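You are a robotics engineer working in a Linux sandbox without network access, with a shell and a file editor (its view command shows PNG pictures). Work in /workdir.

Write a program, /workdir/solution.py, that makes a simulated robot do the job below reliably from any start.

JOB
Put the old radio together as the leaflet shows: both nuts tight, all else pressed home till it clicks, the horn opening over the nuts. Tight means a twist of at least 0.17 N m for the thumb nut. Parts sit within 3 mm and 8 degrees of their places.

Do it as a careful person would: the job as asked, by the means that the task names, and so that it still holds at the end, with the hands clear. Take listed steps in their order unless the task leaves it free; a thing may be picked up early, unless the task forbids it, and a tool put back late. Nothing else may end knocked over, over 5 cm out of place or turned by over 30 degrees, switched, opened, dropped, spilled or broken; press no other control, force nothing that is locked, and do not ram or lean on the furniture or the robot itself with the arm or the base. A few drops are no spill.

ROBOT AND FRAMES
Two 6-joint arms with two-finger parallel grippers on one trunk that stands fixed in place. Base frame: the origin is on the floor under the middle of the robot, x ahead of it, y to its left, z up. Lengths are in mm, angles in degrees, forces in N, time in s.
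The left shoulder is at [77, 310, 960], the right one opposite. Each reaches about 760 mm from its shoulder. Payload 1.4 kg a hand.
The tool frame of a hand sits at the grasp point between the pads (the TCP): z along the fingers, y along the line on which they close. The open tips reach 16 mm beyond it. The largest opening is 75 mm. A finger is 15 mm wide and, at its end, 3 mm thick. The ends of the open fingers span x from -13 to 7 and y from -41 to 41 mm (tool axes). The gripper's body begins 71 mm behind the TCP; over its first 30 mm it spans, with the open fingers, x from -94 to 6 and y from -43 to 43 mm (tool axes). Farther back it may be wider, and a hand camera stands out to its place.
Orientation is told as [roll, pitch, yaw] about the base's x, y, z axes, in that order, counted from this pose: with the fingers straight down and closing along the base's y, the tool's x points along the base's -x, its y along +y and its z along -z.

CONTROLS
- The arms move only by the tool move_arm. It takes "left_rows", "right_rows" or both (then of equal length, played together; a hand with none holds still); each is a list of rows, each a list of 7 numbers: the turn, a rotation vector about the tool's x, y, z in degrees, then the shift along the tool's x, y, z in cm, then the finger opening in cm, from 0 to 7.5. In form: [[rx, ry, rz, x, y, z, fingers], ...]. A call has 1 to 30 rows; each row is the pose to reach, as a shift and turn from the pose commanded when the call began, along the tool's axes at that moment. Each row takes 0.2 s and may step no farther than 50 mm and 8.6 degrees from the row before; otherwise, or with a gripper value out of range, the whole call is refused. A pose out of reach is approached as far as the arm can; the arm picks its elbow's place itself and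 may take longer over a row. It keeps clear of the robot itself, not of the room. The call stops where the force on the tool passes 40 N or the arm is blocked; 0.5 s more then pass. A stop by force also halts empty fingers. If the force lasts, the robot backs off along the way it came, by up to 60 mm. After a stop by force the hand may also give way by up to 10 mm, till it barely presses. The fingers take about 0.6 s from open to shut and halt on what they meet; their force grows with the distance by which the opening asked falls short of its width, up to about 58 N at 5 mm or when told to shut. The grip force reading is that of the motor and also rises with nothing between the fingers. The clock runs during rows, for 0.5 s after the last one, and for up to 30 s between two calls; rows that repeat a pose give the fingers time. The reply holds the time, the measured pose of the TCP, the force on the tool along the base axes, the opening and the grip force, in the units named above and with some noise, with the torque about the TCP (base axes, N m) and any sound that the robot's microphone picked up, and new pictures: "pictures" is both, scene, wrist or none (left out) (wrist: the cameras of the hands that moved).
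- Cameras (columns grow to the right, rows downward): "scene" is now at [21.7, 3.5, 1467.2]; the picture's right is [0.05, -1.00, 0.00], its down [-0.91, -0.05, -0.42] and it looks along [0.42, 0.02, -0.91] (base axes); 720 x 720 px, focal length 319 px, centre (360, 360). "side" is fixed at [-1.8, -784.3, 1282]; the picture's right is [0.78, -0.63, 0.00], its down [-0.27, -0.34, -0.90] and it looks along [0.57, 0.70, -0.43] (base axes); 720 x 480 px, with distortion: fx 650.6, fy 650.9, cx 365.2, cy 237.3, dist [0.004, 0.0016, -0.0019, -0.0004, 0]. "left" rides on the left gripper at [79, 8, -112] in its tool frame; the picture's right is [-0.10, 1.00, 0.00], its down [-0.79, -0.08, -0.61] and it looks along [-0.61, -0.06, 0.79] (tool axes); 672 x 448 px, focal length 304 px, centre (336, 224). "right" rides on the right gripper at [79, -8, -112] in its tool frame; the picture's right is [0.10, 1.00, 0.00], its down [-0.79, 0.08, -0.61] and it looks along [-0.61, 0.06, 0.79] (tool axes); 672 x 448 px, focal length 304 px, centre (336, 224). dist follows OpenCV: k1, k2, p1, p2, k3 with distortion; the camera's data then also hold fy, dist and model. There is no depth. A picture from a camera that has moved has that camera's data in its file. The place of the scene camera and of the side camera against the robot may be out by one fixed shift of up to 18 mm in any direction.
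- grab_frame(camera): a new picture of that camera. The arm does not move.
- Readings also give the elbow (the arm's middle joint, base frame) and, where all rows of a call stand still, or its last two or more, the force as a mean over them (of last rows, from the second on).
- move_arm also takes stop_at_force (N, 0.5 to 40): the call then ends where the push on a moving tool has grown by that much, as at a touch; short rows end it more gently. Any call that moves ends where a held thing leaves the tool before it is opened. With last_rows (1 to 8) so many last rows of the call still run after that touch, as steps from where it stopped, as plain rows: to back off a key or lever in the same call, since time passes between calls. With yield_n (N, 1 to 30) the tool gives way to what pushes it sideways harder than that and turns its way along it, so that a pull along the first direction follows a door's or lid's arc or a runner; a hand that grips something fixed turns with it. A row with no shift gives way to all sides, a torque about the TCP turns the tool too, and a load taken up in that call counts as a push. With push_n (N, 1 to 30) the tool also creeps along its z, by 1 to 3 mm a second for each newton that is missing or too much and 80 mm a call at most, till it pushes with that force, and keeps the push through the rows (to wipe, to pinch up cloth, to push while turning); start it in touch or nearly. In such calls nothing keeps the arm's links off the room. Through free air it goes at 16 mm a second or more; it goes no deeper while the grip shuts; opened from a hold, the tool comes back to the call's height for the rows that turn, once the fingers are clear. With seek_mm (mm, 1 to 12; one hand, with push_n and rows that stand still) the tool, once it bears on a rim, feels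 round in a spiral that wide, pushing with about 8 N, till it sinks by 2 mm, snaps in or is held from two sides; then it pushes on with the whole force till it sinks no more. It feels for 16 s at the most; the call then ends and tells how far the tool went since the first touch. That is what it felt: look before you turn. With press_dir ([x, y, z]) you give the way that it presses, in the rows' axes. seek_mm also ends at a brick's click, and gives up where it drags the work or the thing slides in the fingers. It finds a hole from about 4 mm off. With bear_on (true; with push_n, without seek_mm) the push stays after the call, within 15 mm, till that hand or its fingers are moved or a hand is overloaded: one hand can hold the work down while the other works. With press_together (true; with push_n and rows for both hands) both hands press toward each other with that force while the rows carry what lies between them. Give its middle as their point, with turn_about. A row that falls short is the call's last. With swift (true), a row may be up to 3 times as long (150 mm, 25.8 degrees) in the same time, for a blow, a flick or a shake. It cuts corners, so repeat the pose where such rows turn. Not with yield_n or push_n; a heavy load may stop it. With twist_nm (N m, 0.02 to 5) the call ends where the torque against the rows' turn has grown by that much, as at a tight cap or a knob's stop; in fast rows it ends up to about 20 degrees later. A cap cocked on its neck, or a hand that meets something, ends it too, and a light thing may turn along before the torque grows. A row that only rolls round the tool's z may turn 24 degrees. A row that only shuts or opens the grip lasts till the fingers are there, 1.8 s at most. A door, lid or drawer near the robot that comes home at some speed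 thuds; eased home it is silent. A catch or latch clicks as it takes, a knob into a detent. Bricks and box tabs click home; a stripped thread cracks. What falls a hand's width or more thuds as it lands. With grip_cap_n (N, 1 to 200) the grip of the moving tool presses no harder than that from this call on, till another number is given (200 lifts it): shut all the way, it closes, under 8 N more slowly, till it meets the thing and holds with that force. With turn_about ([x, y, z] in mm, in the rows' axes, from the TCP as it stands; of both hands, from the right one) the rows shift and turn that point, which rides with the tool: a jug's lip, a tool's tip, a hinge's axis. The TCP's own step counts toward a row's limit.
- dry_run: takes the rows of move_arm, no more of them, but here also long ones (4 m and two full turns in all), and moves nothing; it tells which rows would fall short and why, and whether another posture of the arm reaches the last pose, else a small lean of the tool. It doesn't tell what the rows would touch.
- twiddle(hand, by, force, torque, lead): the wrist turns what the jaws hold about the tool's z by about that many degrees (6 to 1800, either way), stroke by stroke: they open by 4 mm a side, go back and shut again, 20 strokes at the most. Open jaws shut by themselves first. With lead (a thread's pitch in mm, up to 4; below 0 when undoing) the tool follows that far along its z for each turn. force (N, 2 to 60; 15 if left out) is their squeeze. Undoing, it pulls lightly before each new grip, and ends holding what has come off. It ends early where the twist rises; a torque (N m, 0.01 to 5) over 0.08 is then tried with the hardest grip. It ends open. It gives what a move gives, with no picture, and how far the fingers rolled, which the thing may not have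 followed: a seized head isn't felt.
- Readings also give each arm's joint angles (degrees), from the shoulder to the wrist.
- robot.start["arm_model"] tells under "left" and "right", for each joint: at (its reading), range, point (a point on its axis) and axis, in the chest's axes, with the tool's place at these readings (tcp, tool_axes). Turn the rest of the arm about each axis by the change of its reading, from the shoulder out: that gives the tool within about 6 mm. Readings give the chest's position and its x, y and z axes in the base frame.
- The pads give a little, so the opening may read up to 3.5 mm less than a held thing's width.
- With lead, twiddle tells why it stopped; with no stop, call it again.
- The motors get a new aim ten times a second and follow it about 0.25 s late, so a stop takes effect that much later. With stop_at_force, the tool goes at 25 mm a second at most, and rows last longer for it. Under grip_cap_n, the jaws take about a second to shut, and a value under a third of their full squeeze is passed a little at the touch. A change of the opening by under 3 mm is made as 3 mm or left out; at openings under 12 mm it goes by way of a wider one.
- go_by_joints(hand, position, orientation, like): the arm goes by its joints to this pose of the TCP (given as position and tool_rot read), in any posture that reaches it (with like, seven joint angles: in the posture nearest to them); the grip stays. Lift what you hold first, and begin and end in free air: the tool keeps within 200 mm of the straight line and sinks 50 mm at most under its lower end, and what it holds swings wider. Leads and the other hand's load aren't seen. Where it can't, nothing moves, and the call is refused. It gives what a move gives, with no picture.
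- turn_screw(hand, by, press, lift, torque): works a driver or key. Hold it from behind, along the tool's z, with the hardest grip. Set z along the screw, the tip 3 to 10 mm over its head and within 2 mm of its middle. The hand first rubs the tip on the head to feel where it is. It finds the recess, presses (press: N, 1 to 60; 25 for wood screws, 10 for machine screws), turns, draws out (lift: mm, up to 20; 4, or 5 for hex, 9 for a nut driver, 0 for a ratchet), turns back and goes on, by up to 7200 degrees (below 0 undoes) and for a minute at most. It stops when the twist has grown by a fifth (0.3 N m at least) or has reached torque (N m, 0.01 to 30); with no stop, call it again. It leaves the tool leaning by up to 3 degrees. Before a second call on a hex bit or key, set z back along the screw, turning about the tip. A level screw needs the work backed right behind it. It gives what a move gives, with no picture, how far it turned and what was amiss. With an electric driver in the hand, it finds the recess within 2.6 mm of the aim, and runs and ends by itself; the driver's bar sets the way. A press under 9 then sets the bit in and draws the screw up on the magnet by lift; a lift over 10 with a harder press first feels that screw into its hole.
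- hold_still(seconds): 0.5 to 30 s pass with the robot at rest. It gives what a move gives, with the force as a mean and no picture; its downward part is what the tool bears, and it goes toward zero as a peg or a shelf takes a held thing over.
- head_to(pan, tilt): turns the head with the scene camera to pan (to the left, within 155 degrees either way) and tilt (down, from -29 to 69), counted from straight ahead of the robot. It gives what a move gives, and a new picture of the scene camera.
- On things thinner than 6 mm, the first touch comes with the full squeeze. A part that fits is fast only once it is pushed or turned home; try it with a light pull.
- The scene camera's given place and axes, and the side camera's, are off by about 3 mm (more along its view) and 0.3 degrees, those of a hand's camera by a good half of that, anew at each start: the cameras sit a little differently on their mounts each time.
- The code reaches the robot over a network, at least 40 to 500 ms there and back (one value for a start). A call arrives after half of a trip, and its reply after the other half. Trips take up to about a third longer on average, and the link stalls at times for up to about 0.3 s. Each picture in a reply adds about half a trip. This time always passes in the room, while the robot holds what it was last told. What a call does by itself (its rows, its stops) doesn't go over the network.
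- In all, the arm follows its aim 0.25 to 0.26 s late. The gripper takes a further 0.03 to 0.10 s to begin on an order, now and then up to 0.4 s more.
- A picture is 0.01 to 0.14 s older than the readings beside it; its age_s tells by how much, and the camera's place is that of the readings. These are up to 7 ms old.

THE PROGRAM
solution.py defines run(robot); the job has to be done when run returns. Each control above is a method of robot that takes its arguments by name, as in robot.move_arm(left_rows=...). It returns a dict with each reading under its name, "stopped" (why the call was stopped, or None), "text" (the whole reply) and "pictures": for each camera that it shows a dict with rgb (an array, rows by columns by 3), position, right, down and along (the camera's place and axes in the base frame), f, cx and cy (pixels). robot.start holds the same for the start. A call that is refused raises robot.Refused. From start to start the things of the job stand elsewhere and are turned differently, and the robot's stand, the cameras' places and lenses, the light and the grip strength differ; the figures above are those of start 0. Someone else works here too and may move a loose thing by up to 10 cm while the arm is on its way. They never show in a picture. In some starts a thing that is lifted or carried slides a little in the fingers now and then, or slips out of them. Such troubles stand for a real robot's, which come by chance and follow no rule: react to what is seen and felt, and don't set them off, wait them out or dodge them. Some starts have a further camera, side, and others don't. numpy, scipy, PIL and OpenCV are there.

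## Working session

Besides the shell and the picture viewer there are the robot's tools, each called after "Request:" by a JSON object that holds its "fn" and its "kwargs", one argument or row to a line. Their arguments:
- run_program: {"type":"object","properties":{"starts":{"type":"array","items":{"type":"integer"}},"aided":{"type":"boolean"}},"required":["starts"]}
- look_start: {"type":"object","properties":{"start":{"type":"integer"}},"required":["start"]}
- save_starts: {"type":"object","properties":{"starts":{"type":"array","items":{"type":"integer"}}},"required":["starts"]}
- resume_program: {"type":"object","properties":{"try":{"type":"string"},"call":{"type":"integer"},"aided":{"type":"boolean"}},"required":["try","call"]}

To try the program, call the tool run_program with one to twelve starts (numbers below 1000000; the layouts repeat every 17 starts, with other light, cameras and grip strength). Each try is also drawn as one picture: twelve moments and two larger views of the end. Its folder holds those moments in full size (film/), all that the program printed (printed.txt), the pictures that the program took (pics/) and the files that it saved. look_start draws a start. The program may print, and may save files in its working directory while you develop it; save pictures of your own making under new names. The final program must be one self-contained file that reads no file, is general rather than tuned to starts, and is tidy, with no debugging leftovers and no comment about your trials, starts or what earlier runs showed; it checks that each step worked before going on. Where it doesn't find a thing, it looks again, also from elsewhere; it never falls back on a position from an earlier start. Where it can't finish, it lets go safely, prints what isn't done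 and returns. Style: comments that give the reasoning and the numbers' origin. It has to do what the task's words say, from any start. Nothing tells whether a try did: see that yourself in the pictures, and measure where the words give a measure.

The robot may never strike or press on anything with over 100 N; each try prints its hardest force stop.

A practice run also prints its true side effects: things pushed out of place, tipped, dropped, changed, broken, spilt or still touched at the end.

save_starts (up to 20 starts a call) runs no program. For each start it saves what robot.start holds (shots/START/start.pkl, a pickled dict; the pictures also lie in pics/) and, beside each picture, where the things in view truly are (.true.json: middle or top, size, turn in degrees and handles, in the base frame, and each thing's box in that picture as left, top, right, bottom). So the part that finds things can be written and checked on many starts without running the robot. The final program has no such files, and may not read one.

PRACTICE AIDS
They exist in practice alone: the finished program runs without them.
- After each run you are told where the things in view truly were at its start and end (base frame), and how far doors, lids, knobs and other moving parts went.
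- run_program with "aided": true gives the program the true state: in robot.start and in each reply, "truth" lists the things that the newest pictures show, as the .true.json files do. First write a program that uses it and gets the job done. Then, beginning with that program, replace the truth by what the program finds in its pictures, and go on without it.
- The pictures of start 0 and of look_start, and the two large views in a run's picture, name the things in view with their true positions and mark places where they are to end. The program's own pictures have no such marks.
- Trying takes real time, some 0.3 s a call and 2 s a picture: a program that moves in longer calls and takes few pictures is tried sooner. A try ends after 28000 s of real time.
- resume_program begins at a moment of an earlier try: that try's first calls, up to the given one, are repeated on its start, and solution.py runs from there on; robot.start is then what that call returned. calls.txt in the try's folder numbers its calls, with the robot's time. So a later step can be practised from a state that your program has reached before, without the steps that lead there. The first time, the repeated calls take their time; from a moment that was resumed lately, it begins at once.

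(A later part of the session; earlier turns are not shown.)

```bash
cd /workdir; cat src/f_plan.py
```

```text
# ---------------------------------------------------------------------------------------------
# Planning: which hand takes a part how, whether it has to be laid down on the way, and by which
# route the arm goes. Costs are in no unit; laying a part down and taking it again counts 5.
# ---------------------------------------------------------------------------------------------

# The fingers open this much wider than the part, come from this far back along their own line,
# and a part is lifted or lowered straight by this much.
ROOM, STAND_OFF, LIFT = 14, 55, 35
# To let go of a part that sits in its place, less will do.
RELEASE = 6
# The parts click at 11 to 25 N. The horn does so only within 2 degrees of upright, which at its
# top is 5 mm, a sixth of TIPPY.
PUSH, TIPPY = 21, 30

# One carry of a thing: by which arm and grip, from which pose to which, and whether that is its seat.
Move = namedtuple("Move", "thing arm grip start end final")


def keep_sound_grips(kind):
    """Drops the grips in which, or on the way to which, the hand meets the part elsewhere."""
    def room(gaps, off):
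        centres = carry(kind.grips @ shift(off), hand_at(gaps))
        near = kind.shape.quick_distance(centres.reshape(-1, 3)).reshape(centres.shape[:2])
        return (near - HAND_BALLS[:, 3]).min(1)

    sound = room(kind.widths + 1, 0 * X) > -0.6
    if kind in (GREEN_COIL, BLUE_COIL):
        # A coil's ring stands out beyond its base, so a hand that is a little off would catch it.
        sound &= np.minimum(room(kind.widths + 5, 3 * X), room(kind.widths + 5, -3 * X)) > -0.6
    for back in range(0, STAND_OFF, 9):
        sound &= room(kind.widths + ROOM, -back * Z) > 2.5
    kind.grips, kind.widths, kind.costs = kind.grips[sound], kind.widths[sound], kind.costs[sound]


for _kind in set(PARTS):
    keep_sound_grips(_kind)


def squared(kind, T):
    """The same pose of a round part, spun so that its y axis is level if it lies."""
    if not kind.round or abs(T[2, 2]) > 0.9:
        return T
    return T @ turn(Z, np.degrees(np.arctan2(T[2, 1], T[2, 0])))


def tipping(arm, T, tools):
    """How far the hand's command strays sideways for a push on the horn, weighed by its height.

    The wrist's stiffness is known to a sixth, and that much of this goes into tipping the horn.
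    """
    wound = arm.wound(arm.joints(tools), PUSH * unit(T[:3, 3] - tools[..., :3, 3]))
    return np.linalg.norm((arm.tool(wound) - tools)[..., :2, 3], axis=-1) * (tools - T)[..., 2, 3] / 150


def reach_cost(arm, tools, back=STAND_OFF):
    """How hard it is for the arm to be at these poses, above them and back from them."""
    q = np.array([arm.joints(T) for T in (tools, shift(LIFT * Z) @ tools, tools @ shift(-back * Z))])
    slack = arm.slack(q).min(0)
    # How many mm the arm could still stretch: near its full length a degree is worth very little.
    spare = 2 * UPPER_ARM * (1 - np.cos(np.radians(q[..., 2].min(0) - STRETCHED) / 2))
    costs = 2.5 * np.exp(-np.maximum(slack, 0) / 6) + 3 * np.exp(-spare / 10)
    return np.where(slack > 0, costs, np.inf)


def room_cost(bench, arm, thing, tools, widths, room, back, table_grace):
    """How near the hand comes to other things at these poses and on its way there and back."""
    stages = [(tools @ shift(-way * Z), widths + room, way / 8) for way in back * np.r_[0, 0.2, 0.5, 1]]
    stages += [(shift(way * Z) @ tools, widths, way / 8) for way in (0, LIFT / 2, LIFT)]
    near = np.min([bench.clearance(*arm.balls(arm.joints(T), gap), thing, table_grace) - spare
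                   for T, gap, spare in stages], 0)
    return np.where(near > 1, 8 / np.maximum(near, 1), np.inf)


def table_grips(kind, T, level):
    """The spins and grips by which a part that lies like T can be taken, with their costs."""
    spins, grips = grid(range(len(kind.spins)), range(len(kind.grips))).astype(int).T
    tools = T @ kind.spins[spins] @ kind.grips[grips]
    some = tools[:, 2, 2] < 0.2
    spins, grips, tools = spins[some], grips[some], tools[some]
    heights = carry(tools, hand_at(kind.widths[grips] + ROOM))[..., 2] - HAND_BALLS[:, 3] - level
    height, camera = heights.min(1), carry(tools, (79, 0, -112))[:, 2] - level
    # Pads that close aslant shove the part, and a camera near the table sees depths badly.
    costs = (np.minimum((tools[:, 2, 1] / 0.2) ** 2, 2.5) + np.maximum(90 - camera, 0) / 40
             + 4 / np.maximum(height, 1) + kind.costs[grips])
    return spins[height > 0], grips[height > 0], costs[height > 0]


class Stop:
    """A pose at which a part is taken or left, and for each hand and grip the best way to."""

    def __init__(self, T, grip_count):
        self.T, self.checked = T, False
        self.costs, self.spins = np.full((2, grip_count), np.inf), np.zeros((2, grip_count), int)

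    def note(self, hand, spins, grips, costs):
        self.costs[hand] = np.inf
        order = np.argsort(-costs)
        self.costs[hand, grips[order]], self.spins[hand, grips[order]] = costs[order], spins[order]


class Planner:
    def __init__(self, bench, arms):
        self.bench, self.arms, self.random = bench, arms, np.random.default_rng(0)

    def weigh(self, arm, thing, T, spins, grips, costs, room=ROOM, back=STAND_OFF):
        tools = T @ thing.kind.spins[spins] @ thing.kind.grips[grips]
        costs = costs + reach_cost(arm, tools, back)
        some = np.isfinite(costs)
        if some.any():
            costs[some] += room_cost(self.bench, arm, thing, tools[some],
                                     thing.kind.widths[grips[some]], room, back, 30 * (room == ROOM))
        return costs

    def on_table(self, thing, T):
        kind = thing.kind
        stop = Stop(squared(kind, T), len(kind.grips))
        # If it seems to lie in the table, it is the table's height that is out.
        level = min(self.bench.level(carry(T, kind.shape.middle)), carry(T, kind.shape.points)[:, 2].min())
        spins, grips, costs = table_grips(kind, stop.T, level)
        for hand, arm in enumerate(self.arms):
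            stop.note(hand, spins, grips, self.weigh(arm, thing, stop.T, spins, grips, costs))
        stop.checked = True
        return stop

    def at_seat(self, thing, T, seated=False):
        kind = thing.kind
        room, back = (ROOM, STAND_OFF) if seated or kind is HORN else (RELEASE, 30)
        stop = Stop(T, len(kind.grips))
        spins, grips = grid(range(len(kind.spins)), range(len(kind.grips))).astype(int).T
        # The camera has to see the panel from above.
        camera = T @ kind.spins[spins] @ kind.grips[grips] @ self.arms[0].mount
        height = camera[:, 2, 3] - self.bench.cabinet[2, 3]
        base = kind.costs[grips] + np.where(height > 15, np.maximum(70 - height, 0) / 30, np.inf)
        if kind is not HORN:
            # The picture ends 36 degrees from its middle, and the socket should lie well in it.
            _, down, along = carry(inv(camera), T[:3, 3]).T
            base += np.maximum(np.degrees(np.arctan2(np.abs(down), along)) - 26, 0) / 3
            # Nor should the parts that are in place already hide it.
            marks = np.c_[T[:2, 3] + grid((-9, 9), (-9, 9)), [self.bench.cabinet[2, 3] + 17] * 4]
            some = np.isfinite(base)
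            base[some] += 6 * self.bench.hidden(marks, camera[some, :3, 3] + 10 * Z, thing).mean(1)
        if kind in (RED_VALVE, SILVER_VALVE, GOLD_VALVE):
            # From above a valve's bulb hides its base, and all the more if it is held by its tip.
            steep = np.maximum(30 - angle(camera[:, :3, 3] - T[:3, 3], Z), 0)
            base += steep / 8 + (4 + steep / 2) * (kind.grips[grips, 2, 3] > 65)
        elif kind is NUT:
            # A hand that leans far sweeps low over the panel as it turns.
            base += np.maximum(angle(kind.grips[grips, :3, 2], -Z) - 25, 0) / 2
        for hand, arm in enumerate(self.arms):
            if kind is NUT:
                costs = self.weigh(arm, thing, T, spins, grips, base, RELEASE, 0)
                costs = stroke_costs(costs.reshape(len(kind.spins), -1)).ravel()
            else:
                costs = self.weigh(arm, thing, T, spins, grips, base, room, back)
                # The joints need room to wind up for the push, and the less of that the better.
                some = np.isfinite(costs)
                tools = T @ kind.spins[spins[some]] @ kind.grips[grips[some]]
                q, thrust, gently = arm.joints(tools), -Z, np.full(len(tools), kind is LINK)
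                if kind is HORN:
                    # A grip that would tip it can still set it in, for another to press it home.
                    thrust, tips = unit(T[:3, 3] - tools[:, :3, 3]), tipping(arm, T, tools)
                    gently = (tips > TIPPY) & (not seated)
                    costs[some] += np.where(gently, 7, tips / 6)
                wound = arm.wound(q, np.where(gently, 6, PUSH)[:, None] * thrust)
                # At 20 degrees a wrist joint counts as blocked.
                most = np.abs(wound - q).max(1)
                costs[some] += most / 20 + np.maximum(most - 15, 0) / 2 + np.maximum(-arm.slack(wound), 0)
            stop.note(hand, spins, grips, costs)
        return stop

    def spare_places(self, thing, rests, away_from=None):
        """Stops on the free table, weighed by reach alone as yet."""
        bench, kind, stops = self.bench, thing.kind, []
        spots = grid(range(250, int(bench.wall), 40), range(-560, 561, 40), [bench.table])
        spots = spots[bench.inland(spots) > 45]
        if away_from:
            spots = spots[np.linalg.norm(spots - away_from.middle, axis=1) > 110 + kind.shape.radius]
        for rest in rests:
            poses = (shift(spots)[:, None] @ kind.lying((0, 0, 0), 20, [rest])).reshape(-1, 4, 4)
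            poses = poses @ inv(rest) @ squared(kind, rest)
            outline = kind.shape.sparse[::len(kind.shape.sparse) // 40 + 1]
            room = bench.clearance(carry(poses, outline), 0, thing, table_grace=99)
            poses, room = poses[room > 16], room[room > 16]
            spins, grips, base = table_grips(kind, squared(kind, rest), 0)
            least = np.full(len(kind.grips), np.inf)
            np.minimum.at(least, grips, base)
            spins, grips, base = [a[base < least[grips] + 0.3] for a in (spins, grips, base)]
            tools = poses[:, None] @ (kind.spins[spins] @ kind.grips[grips])
            new = [Stop(T, len(kind.grips)) for T in poses]
            # What slips from the fingers near the table's rim goes over it; what stands tall tips.
            risk = (30 / room + np.maximum(130 - bench.inland(poses[:, :3, 3]), 0) / 40
                    + max(carry(rest, kind.shape.middle)[2] - 60, 0) / 8)
            for hand, arm in enumerate(self.arms):
                costs = base + reach_cost(arm, tools) + risk[:, None]
                for stop, row in zip(new, costs):
                    stop.note(hand, spins, grips, row)
            stops += new
        return stops

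    def best_move(self, thing, costs, first, last, final):
        """The move from one stop to another by the hand and grip that cost least; or None."""
        if costs.min() == np.inf:
            return None
        hand, grip = np.unravel_index(costs.argmin(), costs.shape)
        start, end = [stop.T @ thing.kind.spins[stop.spins[hand, grip]] for stop in (first, last)]
        TRACE("plan", thing, hand, grip, costs.min(), first.costs[hand, grip], last.costs[hand, grip], final)
        return Move(thing, self.arms[hand], grip, start, end, final)

    def resting_place(self, arm):
        """Poses of part and tool to lay the held part down as it sits in the fingers; or None."""
        thing = copy.copy(arm.held)
        thing.kind = kind = copy.copy(thing.kind)
        kind.grips, kind.widths, kind.costs = inv(arm.grip)[None], np.array([arm.opening]), np.zeros(1)
        hand, at = self.arms.index(arm), arm.part[:3, 3]

        def cost(stop):
            return stop.costs[hand, 0] + np.linalg.norm(stop.T[:3, 3] - at) / 150

        stops = sorted(self.spare_places(thing, kind.rests[:kind.usual if thing.lost is None else None]), key=cost)
        stop = min([self.on_table(thing, stop.T) for stop in stops[:30]], key=cost, default=None)
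        if stop is None or cost(stop) == np.inf:
            return None
        end = stop.T @ kind.spins[stop.spins[hand, 0]]
        return end, end @ kind.grips[0]

    def next_move(self, thing, shunned, away_from=None):
        """The first move of the cheapest way to the thing's seat, or None.

        shunned:   an extra cost for each hand and grip, for those that went wrong before.
        away_from: another thing; this one is then only to be moved out of that one's way.
        """
        kind, seat = thing.kind, self.bench.cabinet @ SEATS[self.bench.things.index(thing)]
        first, last = self.on_table(thing, thing.T), self.at_seat(thing, seat)
        take, fit = first.costs + shunned, last.costs + shunned
        best, target = take + fit + (np.inf if away_from else 0), last
        stops, tipped = [], []
        if 9 < best.min() and take.min() < np.inf:
            # What has fallen over may have to lie on its side once more before it is right again.
            tilt = angle(thing.T[:3, 2], Z) * (kind.rests[0][2, 2] > 0.99)
            fallen = thing.lost is not None or tilt > 25
            stops = self.spare_places(thing, kind.rests[:None if fallen else kind.usual], away_from)
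            # Near the table a hand turns a low part by some 80 degrees at the most. So it may be
            # set down askew, as nearly upright as can be, to topple on from there.
            tipped = self.spare_places(thing, [kind.posed(turn(X, left)) for left in tilt - np.arange(40, 91, 10)
                                               if left > 0], away_from)
        if stops or tipped:
            hopes = np.r_[[np.nan] * len(stops), [15 + angle(stop.T[:3, 2], Z) / 3 for stop in tipped]]
            stops, firm = stops + tipped, np.isnan(hopes)
            costs = np.array([stop.costs for stop in stops])
            for _ in range(200):
                # What it costs from each spare place on, directly or by way of one more.
                direct = np.where(firm, (costs + fit).min((1, 2)), hopes)
                onward = 5 + (costs + direct[:, None, None]).min(0)
                rest = np.where(firm, np.minimum(direct, (costs + onward).min((1, 2))), hopes)
                total = take + 5 + costs + rest[:, None, None]
                k = total.min((1, 2)).argmin()
                if total[k].min() >= best.min():
                    break
                used = [k]
                if rest[k] < direct[k]:
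                    hand, grip = np.unravel_index((costs[k] + onward).argmin(), onward.shape)
                    used.append((costs[:, hand, grip] + direct).argmin())
                if all(stops[i].checked for i in used):
                    best, target = total[k], stops[k]
                    break
                for i in used:
                    if not stops[i].checked:
                        stops[i] = self.on_table(thing, stops[i].T)
                        costs[i] = np.maximum(costs[i], stops[i].costs)
        return self.best_move(thing, best, first, target, target is last)

    def seated_move(self, thing, shunned):
        """The best grip on a part that is in its place but has yet to be turned or pressed home."""
        stop = self.at_seat(thing, self.bench.cabinet @ thing.place, True)
        return self.best_move(thing, stop.costs + 2 * shunned, stop, stop, True)

    def hindrances(self, thing):
        """The neighbours without which the thing would be much easier to take, the worst first."""
        def cost_without(others):
            poses = [(other.T, other.known) for other in others]
            for other in others:
                other.T = other.known = None
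            cost = self.on_table(thing, thing.T).costs.min()
            for other, (T, known) in zip(others, poses):
                other.T, other.known = T, known
            return cost

        others = [other for other in self.bench.neighbours(thing, 90) if other.kind is not HOLDER]
        now, costs = cost_without([]), {other: cost_without([other]) for other in others}
        helpful = sorted([other for other in others if costs[other] < now - 5], key=costs.get)
        # It may take more than one to free it.
        return helpful or (others if now == np.inf and cost_without(others) < now else [])

    def other(self, arm):
        return self.arms[arm is self.arms[0]]

    def apart(self, arm, centres, radii):
        """The least room that each set of balls has from the other arm and its load."""
        other = self.other(arm)
        if other.away:
            return np.full(centres.shape[:-2], np.inf)
        balls, sizes = other.balls(other.q, other.opening)
        room = cdist(centres.reshape(-1, 3), balls[sizes > 8]) - sizes[sizes > 8]
        room = room.min(1)
        if other.held:
            load = other.held.kind.shape.quick_distance(carry(inv(other.part), centres.reshape(-1, 3)))
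            room = np.minimum(room, load)
        return (room.reshape(centres.shape[:-1]) - radii).min(-1)

    def route(self, arm, goal, spare=0):
        """Joint angles on a clear way to `goal`: the straight one, bent as little as needs be."""
        start = arm.q
        share = (1 - np.cos(np.linspace(0, np.pi, 36))) / 2
        straight = start + share[:, None] * (goal - start)
        waves = np.sin(np.pi * np.outer(share, (1, 2, 3))) / (1, 2, 4)

        def shortfall(paths):
            centres, radii = arm.balls(paths, arm.gap, arm.held is not None)
            room = np.minimum(self.bench.clearance(centres, radii + spare, arm.held),
                              self.apart(arm, centres, radii + 10))
            gone = np.linalg.norm(centres - centres[:, :1], axis=-1).max(-1)
            left = np.linalg.norm(centres - centres[:, -1:], axis=-1).max(-1)
            # Near its ends the way need not be freer than they are.
            wanted = np.minimum(np.minimum(room[:, :1] + 0.12 * gone, room[:, -1:] + 0.12 * left), 24)
            slack = arm.slack(paths)
            tight = np.minimum(np.minimum(slack[:, :1], slack[:, -1:]), 2) - slack
            return np.maximum(wanted - 2 - room, 0).max(1) + np.maximum(tight, 0).max(1)

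        bend, worst = np.zeros((3, 6)), shortfall(straight[None])[0]
        for attempt in range(25):
            if worst == 0:
                break
            bends = bend + self.random.normal(0, 1, (16, 3, 6)) * (4, 5, 5, 6, 6, 8)
            if attempt == 0:
                # Drawing back the shoulder and raising the forearm lifts the hand.
                bends[:] = 0
                bends[:, 0, 1:4] = grid((0, -6, -14, -26), (0, -6, -14, -26)) @ [[1, 0, 0.5], [0, 1, -0.5]]
            short = shortfall(straight + waves @ bends)
            k = np.argmin(short + 0.01 * np.abs(bends).sum((1, 2)))
            if short[k] < worst:
                bend, worst = bends[k], short[k]
        if worst > 6:
            raise Setback("no clear way for the arm")
        return straight + waves @ bend


def stroke_costs(costs):
    """For a nut the costs by spin and grip go by how far the hand can then turn it clockwise."""
    free, run = np.isfinite(costs), np.zeros(costs.shape)
    worst, going = np.where(free, costs, 0), free
    for steps in range(1, 13):
        going = going & np.roll(free, steps, 0)
        run, worst = run + going, np.where(going, np.maximum(worst, np.roll(costs, steps, 0)), worst)
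    # Spins are 15 degrees apart, the nut's flats 45.
    return np.where(run >= 3, 0.3 * worst + 6 / np.maximum(run // 3, 1), np.inf)
```

```bash
cd /workdir; cat src/d_arm.py
```

```text
# ---------------------------------------------------------------------------------------------
# The arms. Joints: swing, shoulder, elbow, wrist pitch, wrist yaw, roll. The lengths and
# ranges are those of robot.start["arm_model"].
# ---------------------------------------------------------------------------------------------

UPPER_ARM, FOREARM, WRIST, HAND = 264.0, np.array([245.0, 0, 60]), 74.0, np.array([44, 0, 166.3])
FINGERS_DOWN = np.diag([-1.0, 1, -1, 1])
STRETCHED = np.degrees(np.arctan2(FOREARM[2], FOREARM[0]))
# Besides the ranges: the elbow grows sluggish within 12 degrees of straight, and near a wrist
# yaw of 90 the pitch and the roll fall into one line.
JOINTS_LOW = np.array([-100, -86, STRETCHED + 12, -88, -78, -118])
JOINTS_HIGH = np.array([100, 116, 170, 88, 78, 118])
# How far each joint's friction lets the command stand off before it follows, in degrees.
JOINT_PLAY = np.array([0.05, 0.18, 0.18, 0.2, 0.24, 0.18])
# The joints as springs, in N m per degree: the turn of the command that a measured push takes.
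STIFFNESS = np.radians([290, 290, 280, 10.5, 10.5, 10.5])


class Setback(Exception):
    """A step went wrong in a way that another try may mend."""


class Mishap(Setback):
    """A setback that comes by chance, and so says little against the way that was tried."""


def about(axis, degrees):
    """turn() for one of the three axes, quick on large stacks."""
    i, j = (axis + 1) % 3, (axis + 2) % 3
    T = np.zeros(np.shape(degrees) + (4, 4))
    T[..., axis, axis] = T[..., 3, 3] = 1
    T[..., i, i] = T[..., j, j] = np.cos(np.radians(degrees))
    T[..., j, i] = np.sin(np.radians(degrees))
    T[..., i, j] = -T[..., j, i]
    return T


def finger_section(z):
    """A finger is a wedge: its extent along the tool's x, and its thickness, at this z."""
    return -1 - 0.85 * (16 - z), 7.0, np.interp(z, [-49, -18, 16], [25, 6, 3])


def hand_balls():
    """Balls that fill the shut hand and its camera: x, y, z in the tool's frame, the radius,
    and the share of the opening by which each moves along y."""
    balls = []
    for z in (14.5, 11, 7, 2, -4, -11, -18, -27, -38, -50, -62):
        back, front, thick = finger_section(z)
        r = thick / 2
        for x in spaced(back + r, front - r, max(4, (16 - z) / 3)):
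            balls += [(x, side * r, z, r, side / 2) for side in (-1, 1)]
    balls += [(-88, side * 12, -64, 12, side / 2) for side in (-1, 1)]
    balls += [(x, y, -83, 19, 0) for x, y in grid((-76, -54, -32, -10), (-25, 0, 25))]
    balls += [(x, y, z, 9, 0) for x, y, z in grid((-87, 1), (-36, 36), (-72, -94))]
    balls += [(-44, 0, -120, 38, 0), (-44, 0, -166, 50, 0), (10, 0, -130, 14, 0),
              (35, 0, -128, 14, 0), (60, 0, -125, 16, 0), (85, 0, -120, 29, 0)]
    return np.array(balls, float)


HAND_BALLS = hand_balls()


def hand_at(gap):
    return HAND_BALLS[:, :3] + np.multiply.outer(gap, np.outer(HAND_BALLS[:, 4], Y))


def hand_hulls(gap):
    """Convex pieces, in the tool's frame, of what the hand hides from its own camera."""
    def section(z, side):
        back, front, thick = finger_section(z)
        return grid((back, front), side * (gap / 2 + np.array([0, thick])), [z])

    return [grid((-94, 8), (-45, 45), (-66, -110))] + [
        np.vstack([section(z, side) for z in zs])
        for side in (-1, 1) for zs in ((16, -18), (-18, -49, -71))]


class Arm:
    """One arm. Joint angles are as the motors read them; tool poses are the calibrated ones."""

    def __init__(self, robot, name):
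        self.robot, self.name, self.side = robot, name, 1 if name == "left" else -1
        self.base = np.array([60, 300 * self.side, 960.0])
        self.parked = np.array([55 * self.side, 0, 90, 80, 0, 0.0])
        self.reply, self.gap = robot.start, 75.0
        # The joint angles last aimed at, and the command that was given for them.
        self.aim = self.command = self.q
        # Where the camera is meant to sit, from the task's figures.
        s = self.side
        axes = np.array([[-0.098 * s, 0.9952, 0], [-0.7868, -0.0773 * s, -0.6124],
                         [-0.6094, -0.0603 * s, 0.7906]]).T
        self.mount = rigid(pose(axes, (79, 7.7 * s, -112.3)))
        # Calibrated: joint offsets (6), the base's shift, the camera's shift and its turn.
        self.errors = np.zeros(15)
        # The table's colour in this camera; the thing in the hand, its pose in the tool as it was
        # taken or has slid to, and that pose as last seen.
        self.wood = self.held = self.anchor = self.grip = None
        # The poses of part and tool when it was taken, and the sounds since they were last asked.
        self.taken, self.heard = None, ""

    def links(self, q, errors=None):
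        """The frames of the elbow, the wrist's pitch joint and the tool."""
        errors = self.errors if errors is None else errors
        q = np.moveaxis(q + errors[:6], -1, 0)
        elbow = (shift(self.base + errors[6:9]) @ about(2, q[0]) @ shift(20 * X) @ about(1, q[1])
                 @ shift(UPPER_ARM * Z) @ about(1, q[2] - 90))
        wrist = elbow @ shift(FOREARM) @ about(1, q[3] - 90)
        return elbow, wrist, (wrist @ shift(-WRIST * Z) @ about(0, q[4]) @ FINGERS_DOWN
                              @ about(2, q[5]) @ shift(HAND))

    def tool(self, q=None, errors=None):
        return self.links(self.q if q is None else q, errors)[2]

    def camera(self, q, errors=None):
        errors = self.errors if errors is None else errors
        return self.tool(q, errors) @ shift(errors[9:12]) @ self.mount @ turn(errors[12:])

    def joints(self, T, errors=None):
        """The joint angles for tool poses; the elbow comes out near 0 for those out of reach."""
        errors = self.errors if errors is None else errors
        centre, x, z = carry(T, -HAND) - self.base - errors[6:9], T[..., :3, 0], T[..., :3, 2]
        swung = np.arctan2(centre[..., 1], centre[..., 0])
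        out = np.stack([np.cos(swung), np.sin(swung), 0 * swung], -1)
        left = np.cross(Z, out)
        yaw = (z * left).sum(-1)
        along = unit(z - left * yaw[..., None])
        ahead = (along * out).sum(-1)
        r, h = (centre * out).sum(-1) - 20 - WRIST * ahead, centre[..., 2] - WRIST * along[..., 2]
        fore = np.linalg.norm(FOREARM)
        cos = (r * r + h * h - UPPER_ARM ** 2 - fore ** 2) / (2 * UPPER_ARM * fore)
        bend = np.arccos(np.clip(cos, -1, 1))
        shoulder = np.arctan2(r, h) - np.arctan2(fore * np.sin(bend), UPPER_ARM + fore * np.cos(bend))
        elbow = bend + np.radians(STRETCHED)
        pitch = np.arctan2(-along[..., 2], ahead) - shoulder - elbow + np.pi / 2
        x0 = np.cross(left, along)
        roll = np.arctan2((x * np.cross(z, x0)).sum(-1), (x * x0).sum(-1))
        return np.degrees(np.stack([swung, shoulder, elbow * (cos < 1), pitch,
                                    np.arcsin(np.clip(yaw, -1, 1)), roll], -1)) - errors[:6]

    def slack(self, q):
        """Degrees left to the nearest end of a range, as the joint reads and as it stands."""
        off = self.errors[:6]
        return np.minimum(q + np.minimum(off, 0) - JOINTS_LOW,
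                          JOINTS_HIGH - q - np.maximum(off, 0)).min(-1)

    def balls(self, q, gap, loaded=False):
        """Centres and radii of balls round hand, wrist, forearm and, if loaded, the held part."""
        elbow, wrist, tool = self.links(q)
        groups = [(carry(tool, hand_at(gap)), HAND_BALLS[:, 3]),
                  (carry(wrist, [(0, 0, 0), (45, 0, -30), (50, 0, -74)]), [55, 38, 38]),
                  (carry(elbow, [(110, 0, 60), (175, 0, 60)]), [48, 48])]
        if loaded:
            points = carry(self.grip, self.held.kind.shape.sparse)
            groups.append((carry(tool, points), np.ones(len(points))))
        return np.concatenate([g[0] for g in groups], -2), np.concatenate([g[1] for g in groups])

    @property
    def q(self):
        """The joints' readings, by way of the tool's pose, which is given more finely."""
        rot = Rotation.from_euler("xyz", self.reply[self.name + "_tool_rot"], degrees=True)
        read = pose(rot.as_matrix(), self.reply[self.name + "_position"]) @ FINGERS_DOWN
        return self.joints(read, np.zeros(15))

    @property
    def opening(self):
        return self.reply[self.name + "_finger_gap"]

    @property
    def force(self):
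        return np.array(self.reply[self.name + "_ft_force"])

    @property
    def torque(self):
        return np.array(self.reply[self.name + "_wrist_torque"])

    @property
    def away(self):
        return np.abs(self.q - self.parked).max() < 3

    @property
    def part(self):
        """The held part's pose."""
        return self.tool() @ self.grip

    @property
    def loaded(self):
        """No grip is narrower than 11 mm, and the pads give by 3.5 mm at most."""
        return self.held is not None and self.opening > 6

    def mind_load(self):
        if self.held and not self.loaded:
            raise Mishap("it slipped out of the fingers")

    def play(self, commands, gaps=None, **options):
        """Gives the joints these commands, a row each. Tells whether the call ran through."""
        read = self.tool(np.vstack([self.command, commands]), np.zeros(15))
        moves = inv(read[0]) @ read[1:]
        gaps = np.clip(np.broadcast_to(self.gap if gaps is None else gaps, len(moves)), 0, 75)
        rows = np.c_[turn_of(moves), moves[:, :3, 3] / 10, gaps / 10]
        try:
            self.reply = self.robot.move_arm(**{self.name + "_rows": rows.tolist()}, **options)
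        except self.robot.Refused as refusal:
            self.aim = self.q
            raise Setback(f"a move was refused ({refusal})")
        self.gap, self.command = gaps[-1], commands[-1]
        self.heard += str(self.reply.get("heard", ""))
        # A stop, or a row out of reach, makes the measured pose the commanded one.
        if self.reply["stopped"] or "is now the measured" in self.reply["text"]:
            self.aim = self.command = self.q
        return not self.reply["stopped"]

    def led(self, path):
        """The commands that take the joints along a path: each leads its joint by its play."""
        lead, leads = np.clip(self.command - self.aim, -JOINT_PLAY, JOINT_PLAY), []
        for step in np.diff(np.vstack([self.aim, path]), axis=0):
            lead = np.clip(lead + 6 * step, -JOINT_PLAY, JOINT_PLAY)
            leads.append(lead)
        return path + leads

    def follow(self, path, free=True, **options):
        """Goes through these joint angles, a row each; `free` if it ends touching nothing."""
        # After a push the command may be more than a row away from where the joints stand.
        rows = int(self.effort(np.array([self.command, path[0]]))[0]) + 1
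        path = np.vstack([np.linspace(self.command, path[0], rows + 1)[1:], path[1:]])
        for first in range(0, len(path), 30):
            some = path[first:first + 30]
            commands, self.aim = self.led(some), some[-1]
            if not self.play(commands, **options):
                return False
        if free:
            self.allow_for_sag()
        return True

    def allow_for_sag(self):
        """In free air, what is still missing is sag. Booking the command as if it had been meant
        for where the arm has got to makes up for that from here on."""
        self.aim, self.command = self.q, self.command + self.q - self.aim

    def effort(self, path):
        """Each step in rows. One may take 50 mm and 8.6 degrees, less some room for the lead."""
        tools = self.tool(path)
        return np.max([np.linalg.norm(np.diff(tools[:, :3, 3], axis=0), axis=1) / 44,
                       np.linalg.norm(turn_of(inv(tools[:-1]) @ tools[1:]), axis=1) / 7.2,
                       np.abs(np.diff(path, axis=0)).max(1) / 8], 0)

    def paced(self, path, speed):
        """Rows along a closely sampled path that ease in and out, at a share of the top speed."""
        done = np.r_[0, np.cumsum(self.effort(path) / speed + 1e-9)]
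        steps = np.r_[0.5, np.ones(max(0, int(np.ceil(done[-1] - 1.3)))), 0.6, 0.2, 0]
        marks = np.cumsum(steps) / steps.sum() * done[-1]
        return np.array([np.interp(marks, done, column) for column in path.T]).T

    def travel(self, path, speed=1.0, **options):
        return self.follow(self.paced(np.vstack([self.command, path]), speed), **options)

    def reaching(self, tools):
        """The joint angles for a row of tool poses that starts nearby."""
        path = self.joints(tools)
        # The soft ends of the ranges lie some degrees inside the real ones.
        if self.slack(path).min() < min(-3, self.slack(self.q) - 1):
            raise Setback("the way is out of reach")
        return path

    def straight(self, *poses, speed=0.3, **options):
        ends = (self.tool(),) + poses
        tools = np.concatenate([line(A, B, 4, 2) for A, B in zip(ends, poses)])
        return self.travel(self.reaching(tools), speed, **options)

    def wound(self, q, force, point=(0, 0, 0)):
        """The command that pushes with this force (N, a vector) while the joints stand at q.

        A plain move downward would fold the soft wrist and shove the part sideways. So each joint
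        is wound up by just the torque that the force, through `point` of the tool, asks of it.
        """
        tools = self.tool(q[..., None, :] + np.vstack([np.zeros(6), 0.01 * np.eye(6)]))
        work = (carry(tools, point) * force[..., None, :]).sum(-1) / 1000
        return q + (work[..., 1:] - work[..., :1]) / np.radians(0.01) / STIFFNESS

    @property
    def thrust(self):
        """The way to push: down, or toward the horn's plug, as the horn would swivel otherwise."""
        return unit(self.part[:3, 3] - self.tool()[:3, 3]) if self.held.kind is HORN else -Z

    def bear(self, T, force):
        """Aims the held part at the pose T nearby and pushes it down."""
        self.aim = self.joints(T @ inv(self.grip))
        wound = np.clip(self.wound(self.aim, force * self.thrust, self.grip[:3, 3]),
                        JOINTS_LOW - (0, 0, 8, 0, 0, 0), JOINTS_HIGH)
        return self.play(self.paced(np.linspace(self.command, wound, 10), 0.5))

    @property
    def strained(self):
        """The tool's pose under a push: the gears give by 7 % of the lag, which no reading shows."""
        return self.tool(self.q - 0.07 * (self.command - self.q))

    def couple(self, force):
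        """The torque on the held part beyond that of this push. Readings are good to 0.15 N m."""
        lever = (self.part[:3, 3] - self.tool()[:3, 3]) / 1000
        torque = self.torque + np.cross(lever, force * self.thrust)
        return torque - np.clip(torque, -0.15, 0.15)

    def fingers(self, gap, **options):
        self.play(np.tile(self.command, (2, 1)), gap, **options)

    def picture(self):
        return self.robot.grab_frame(camera=self.name)["pictures"][self.name]
```

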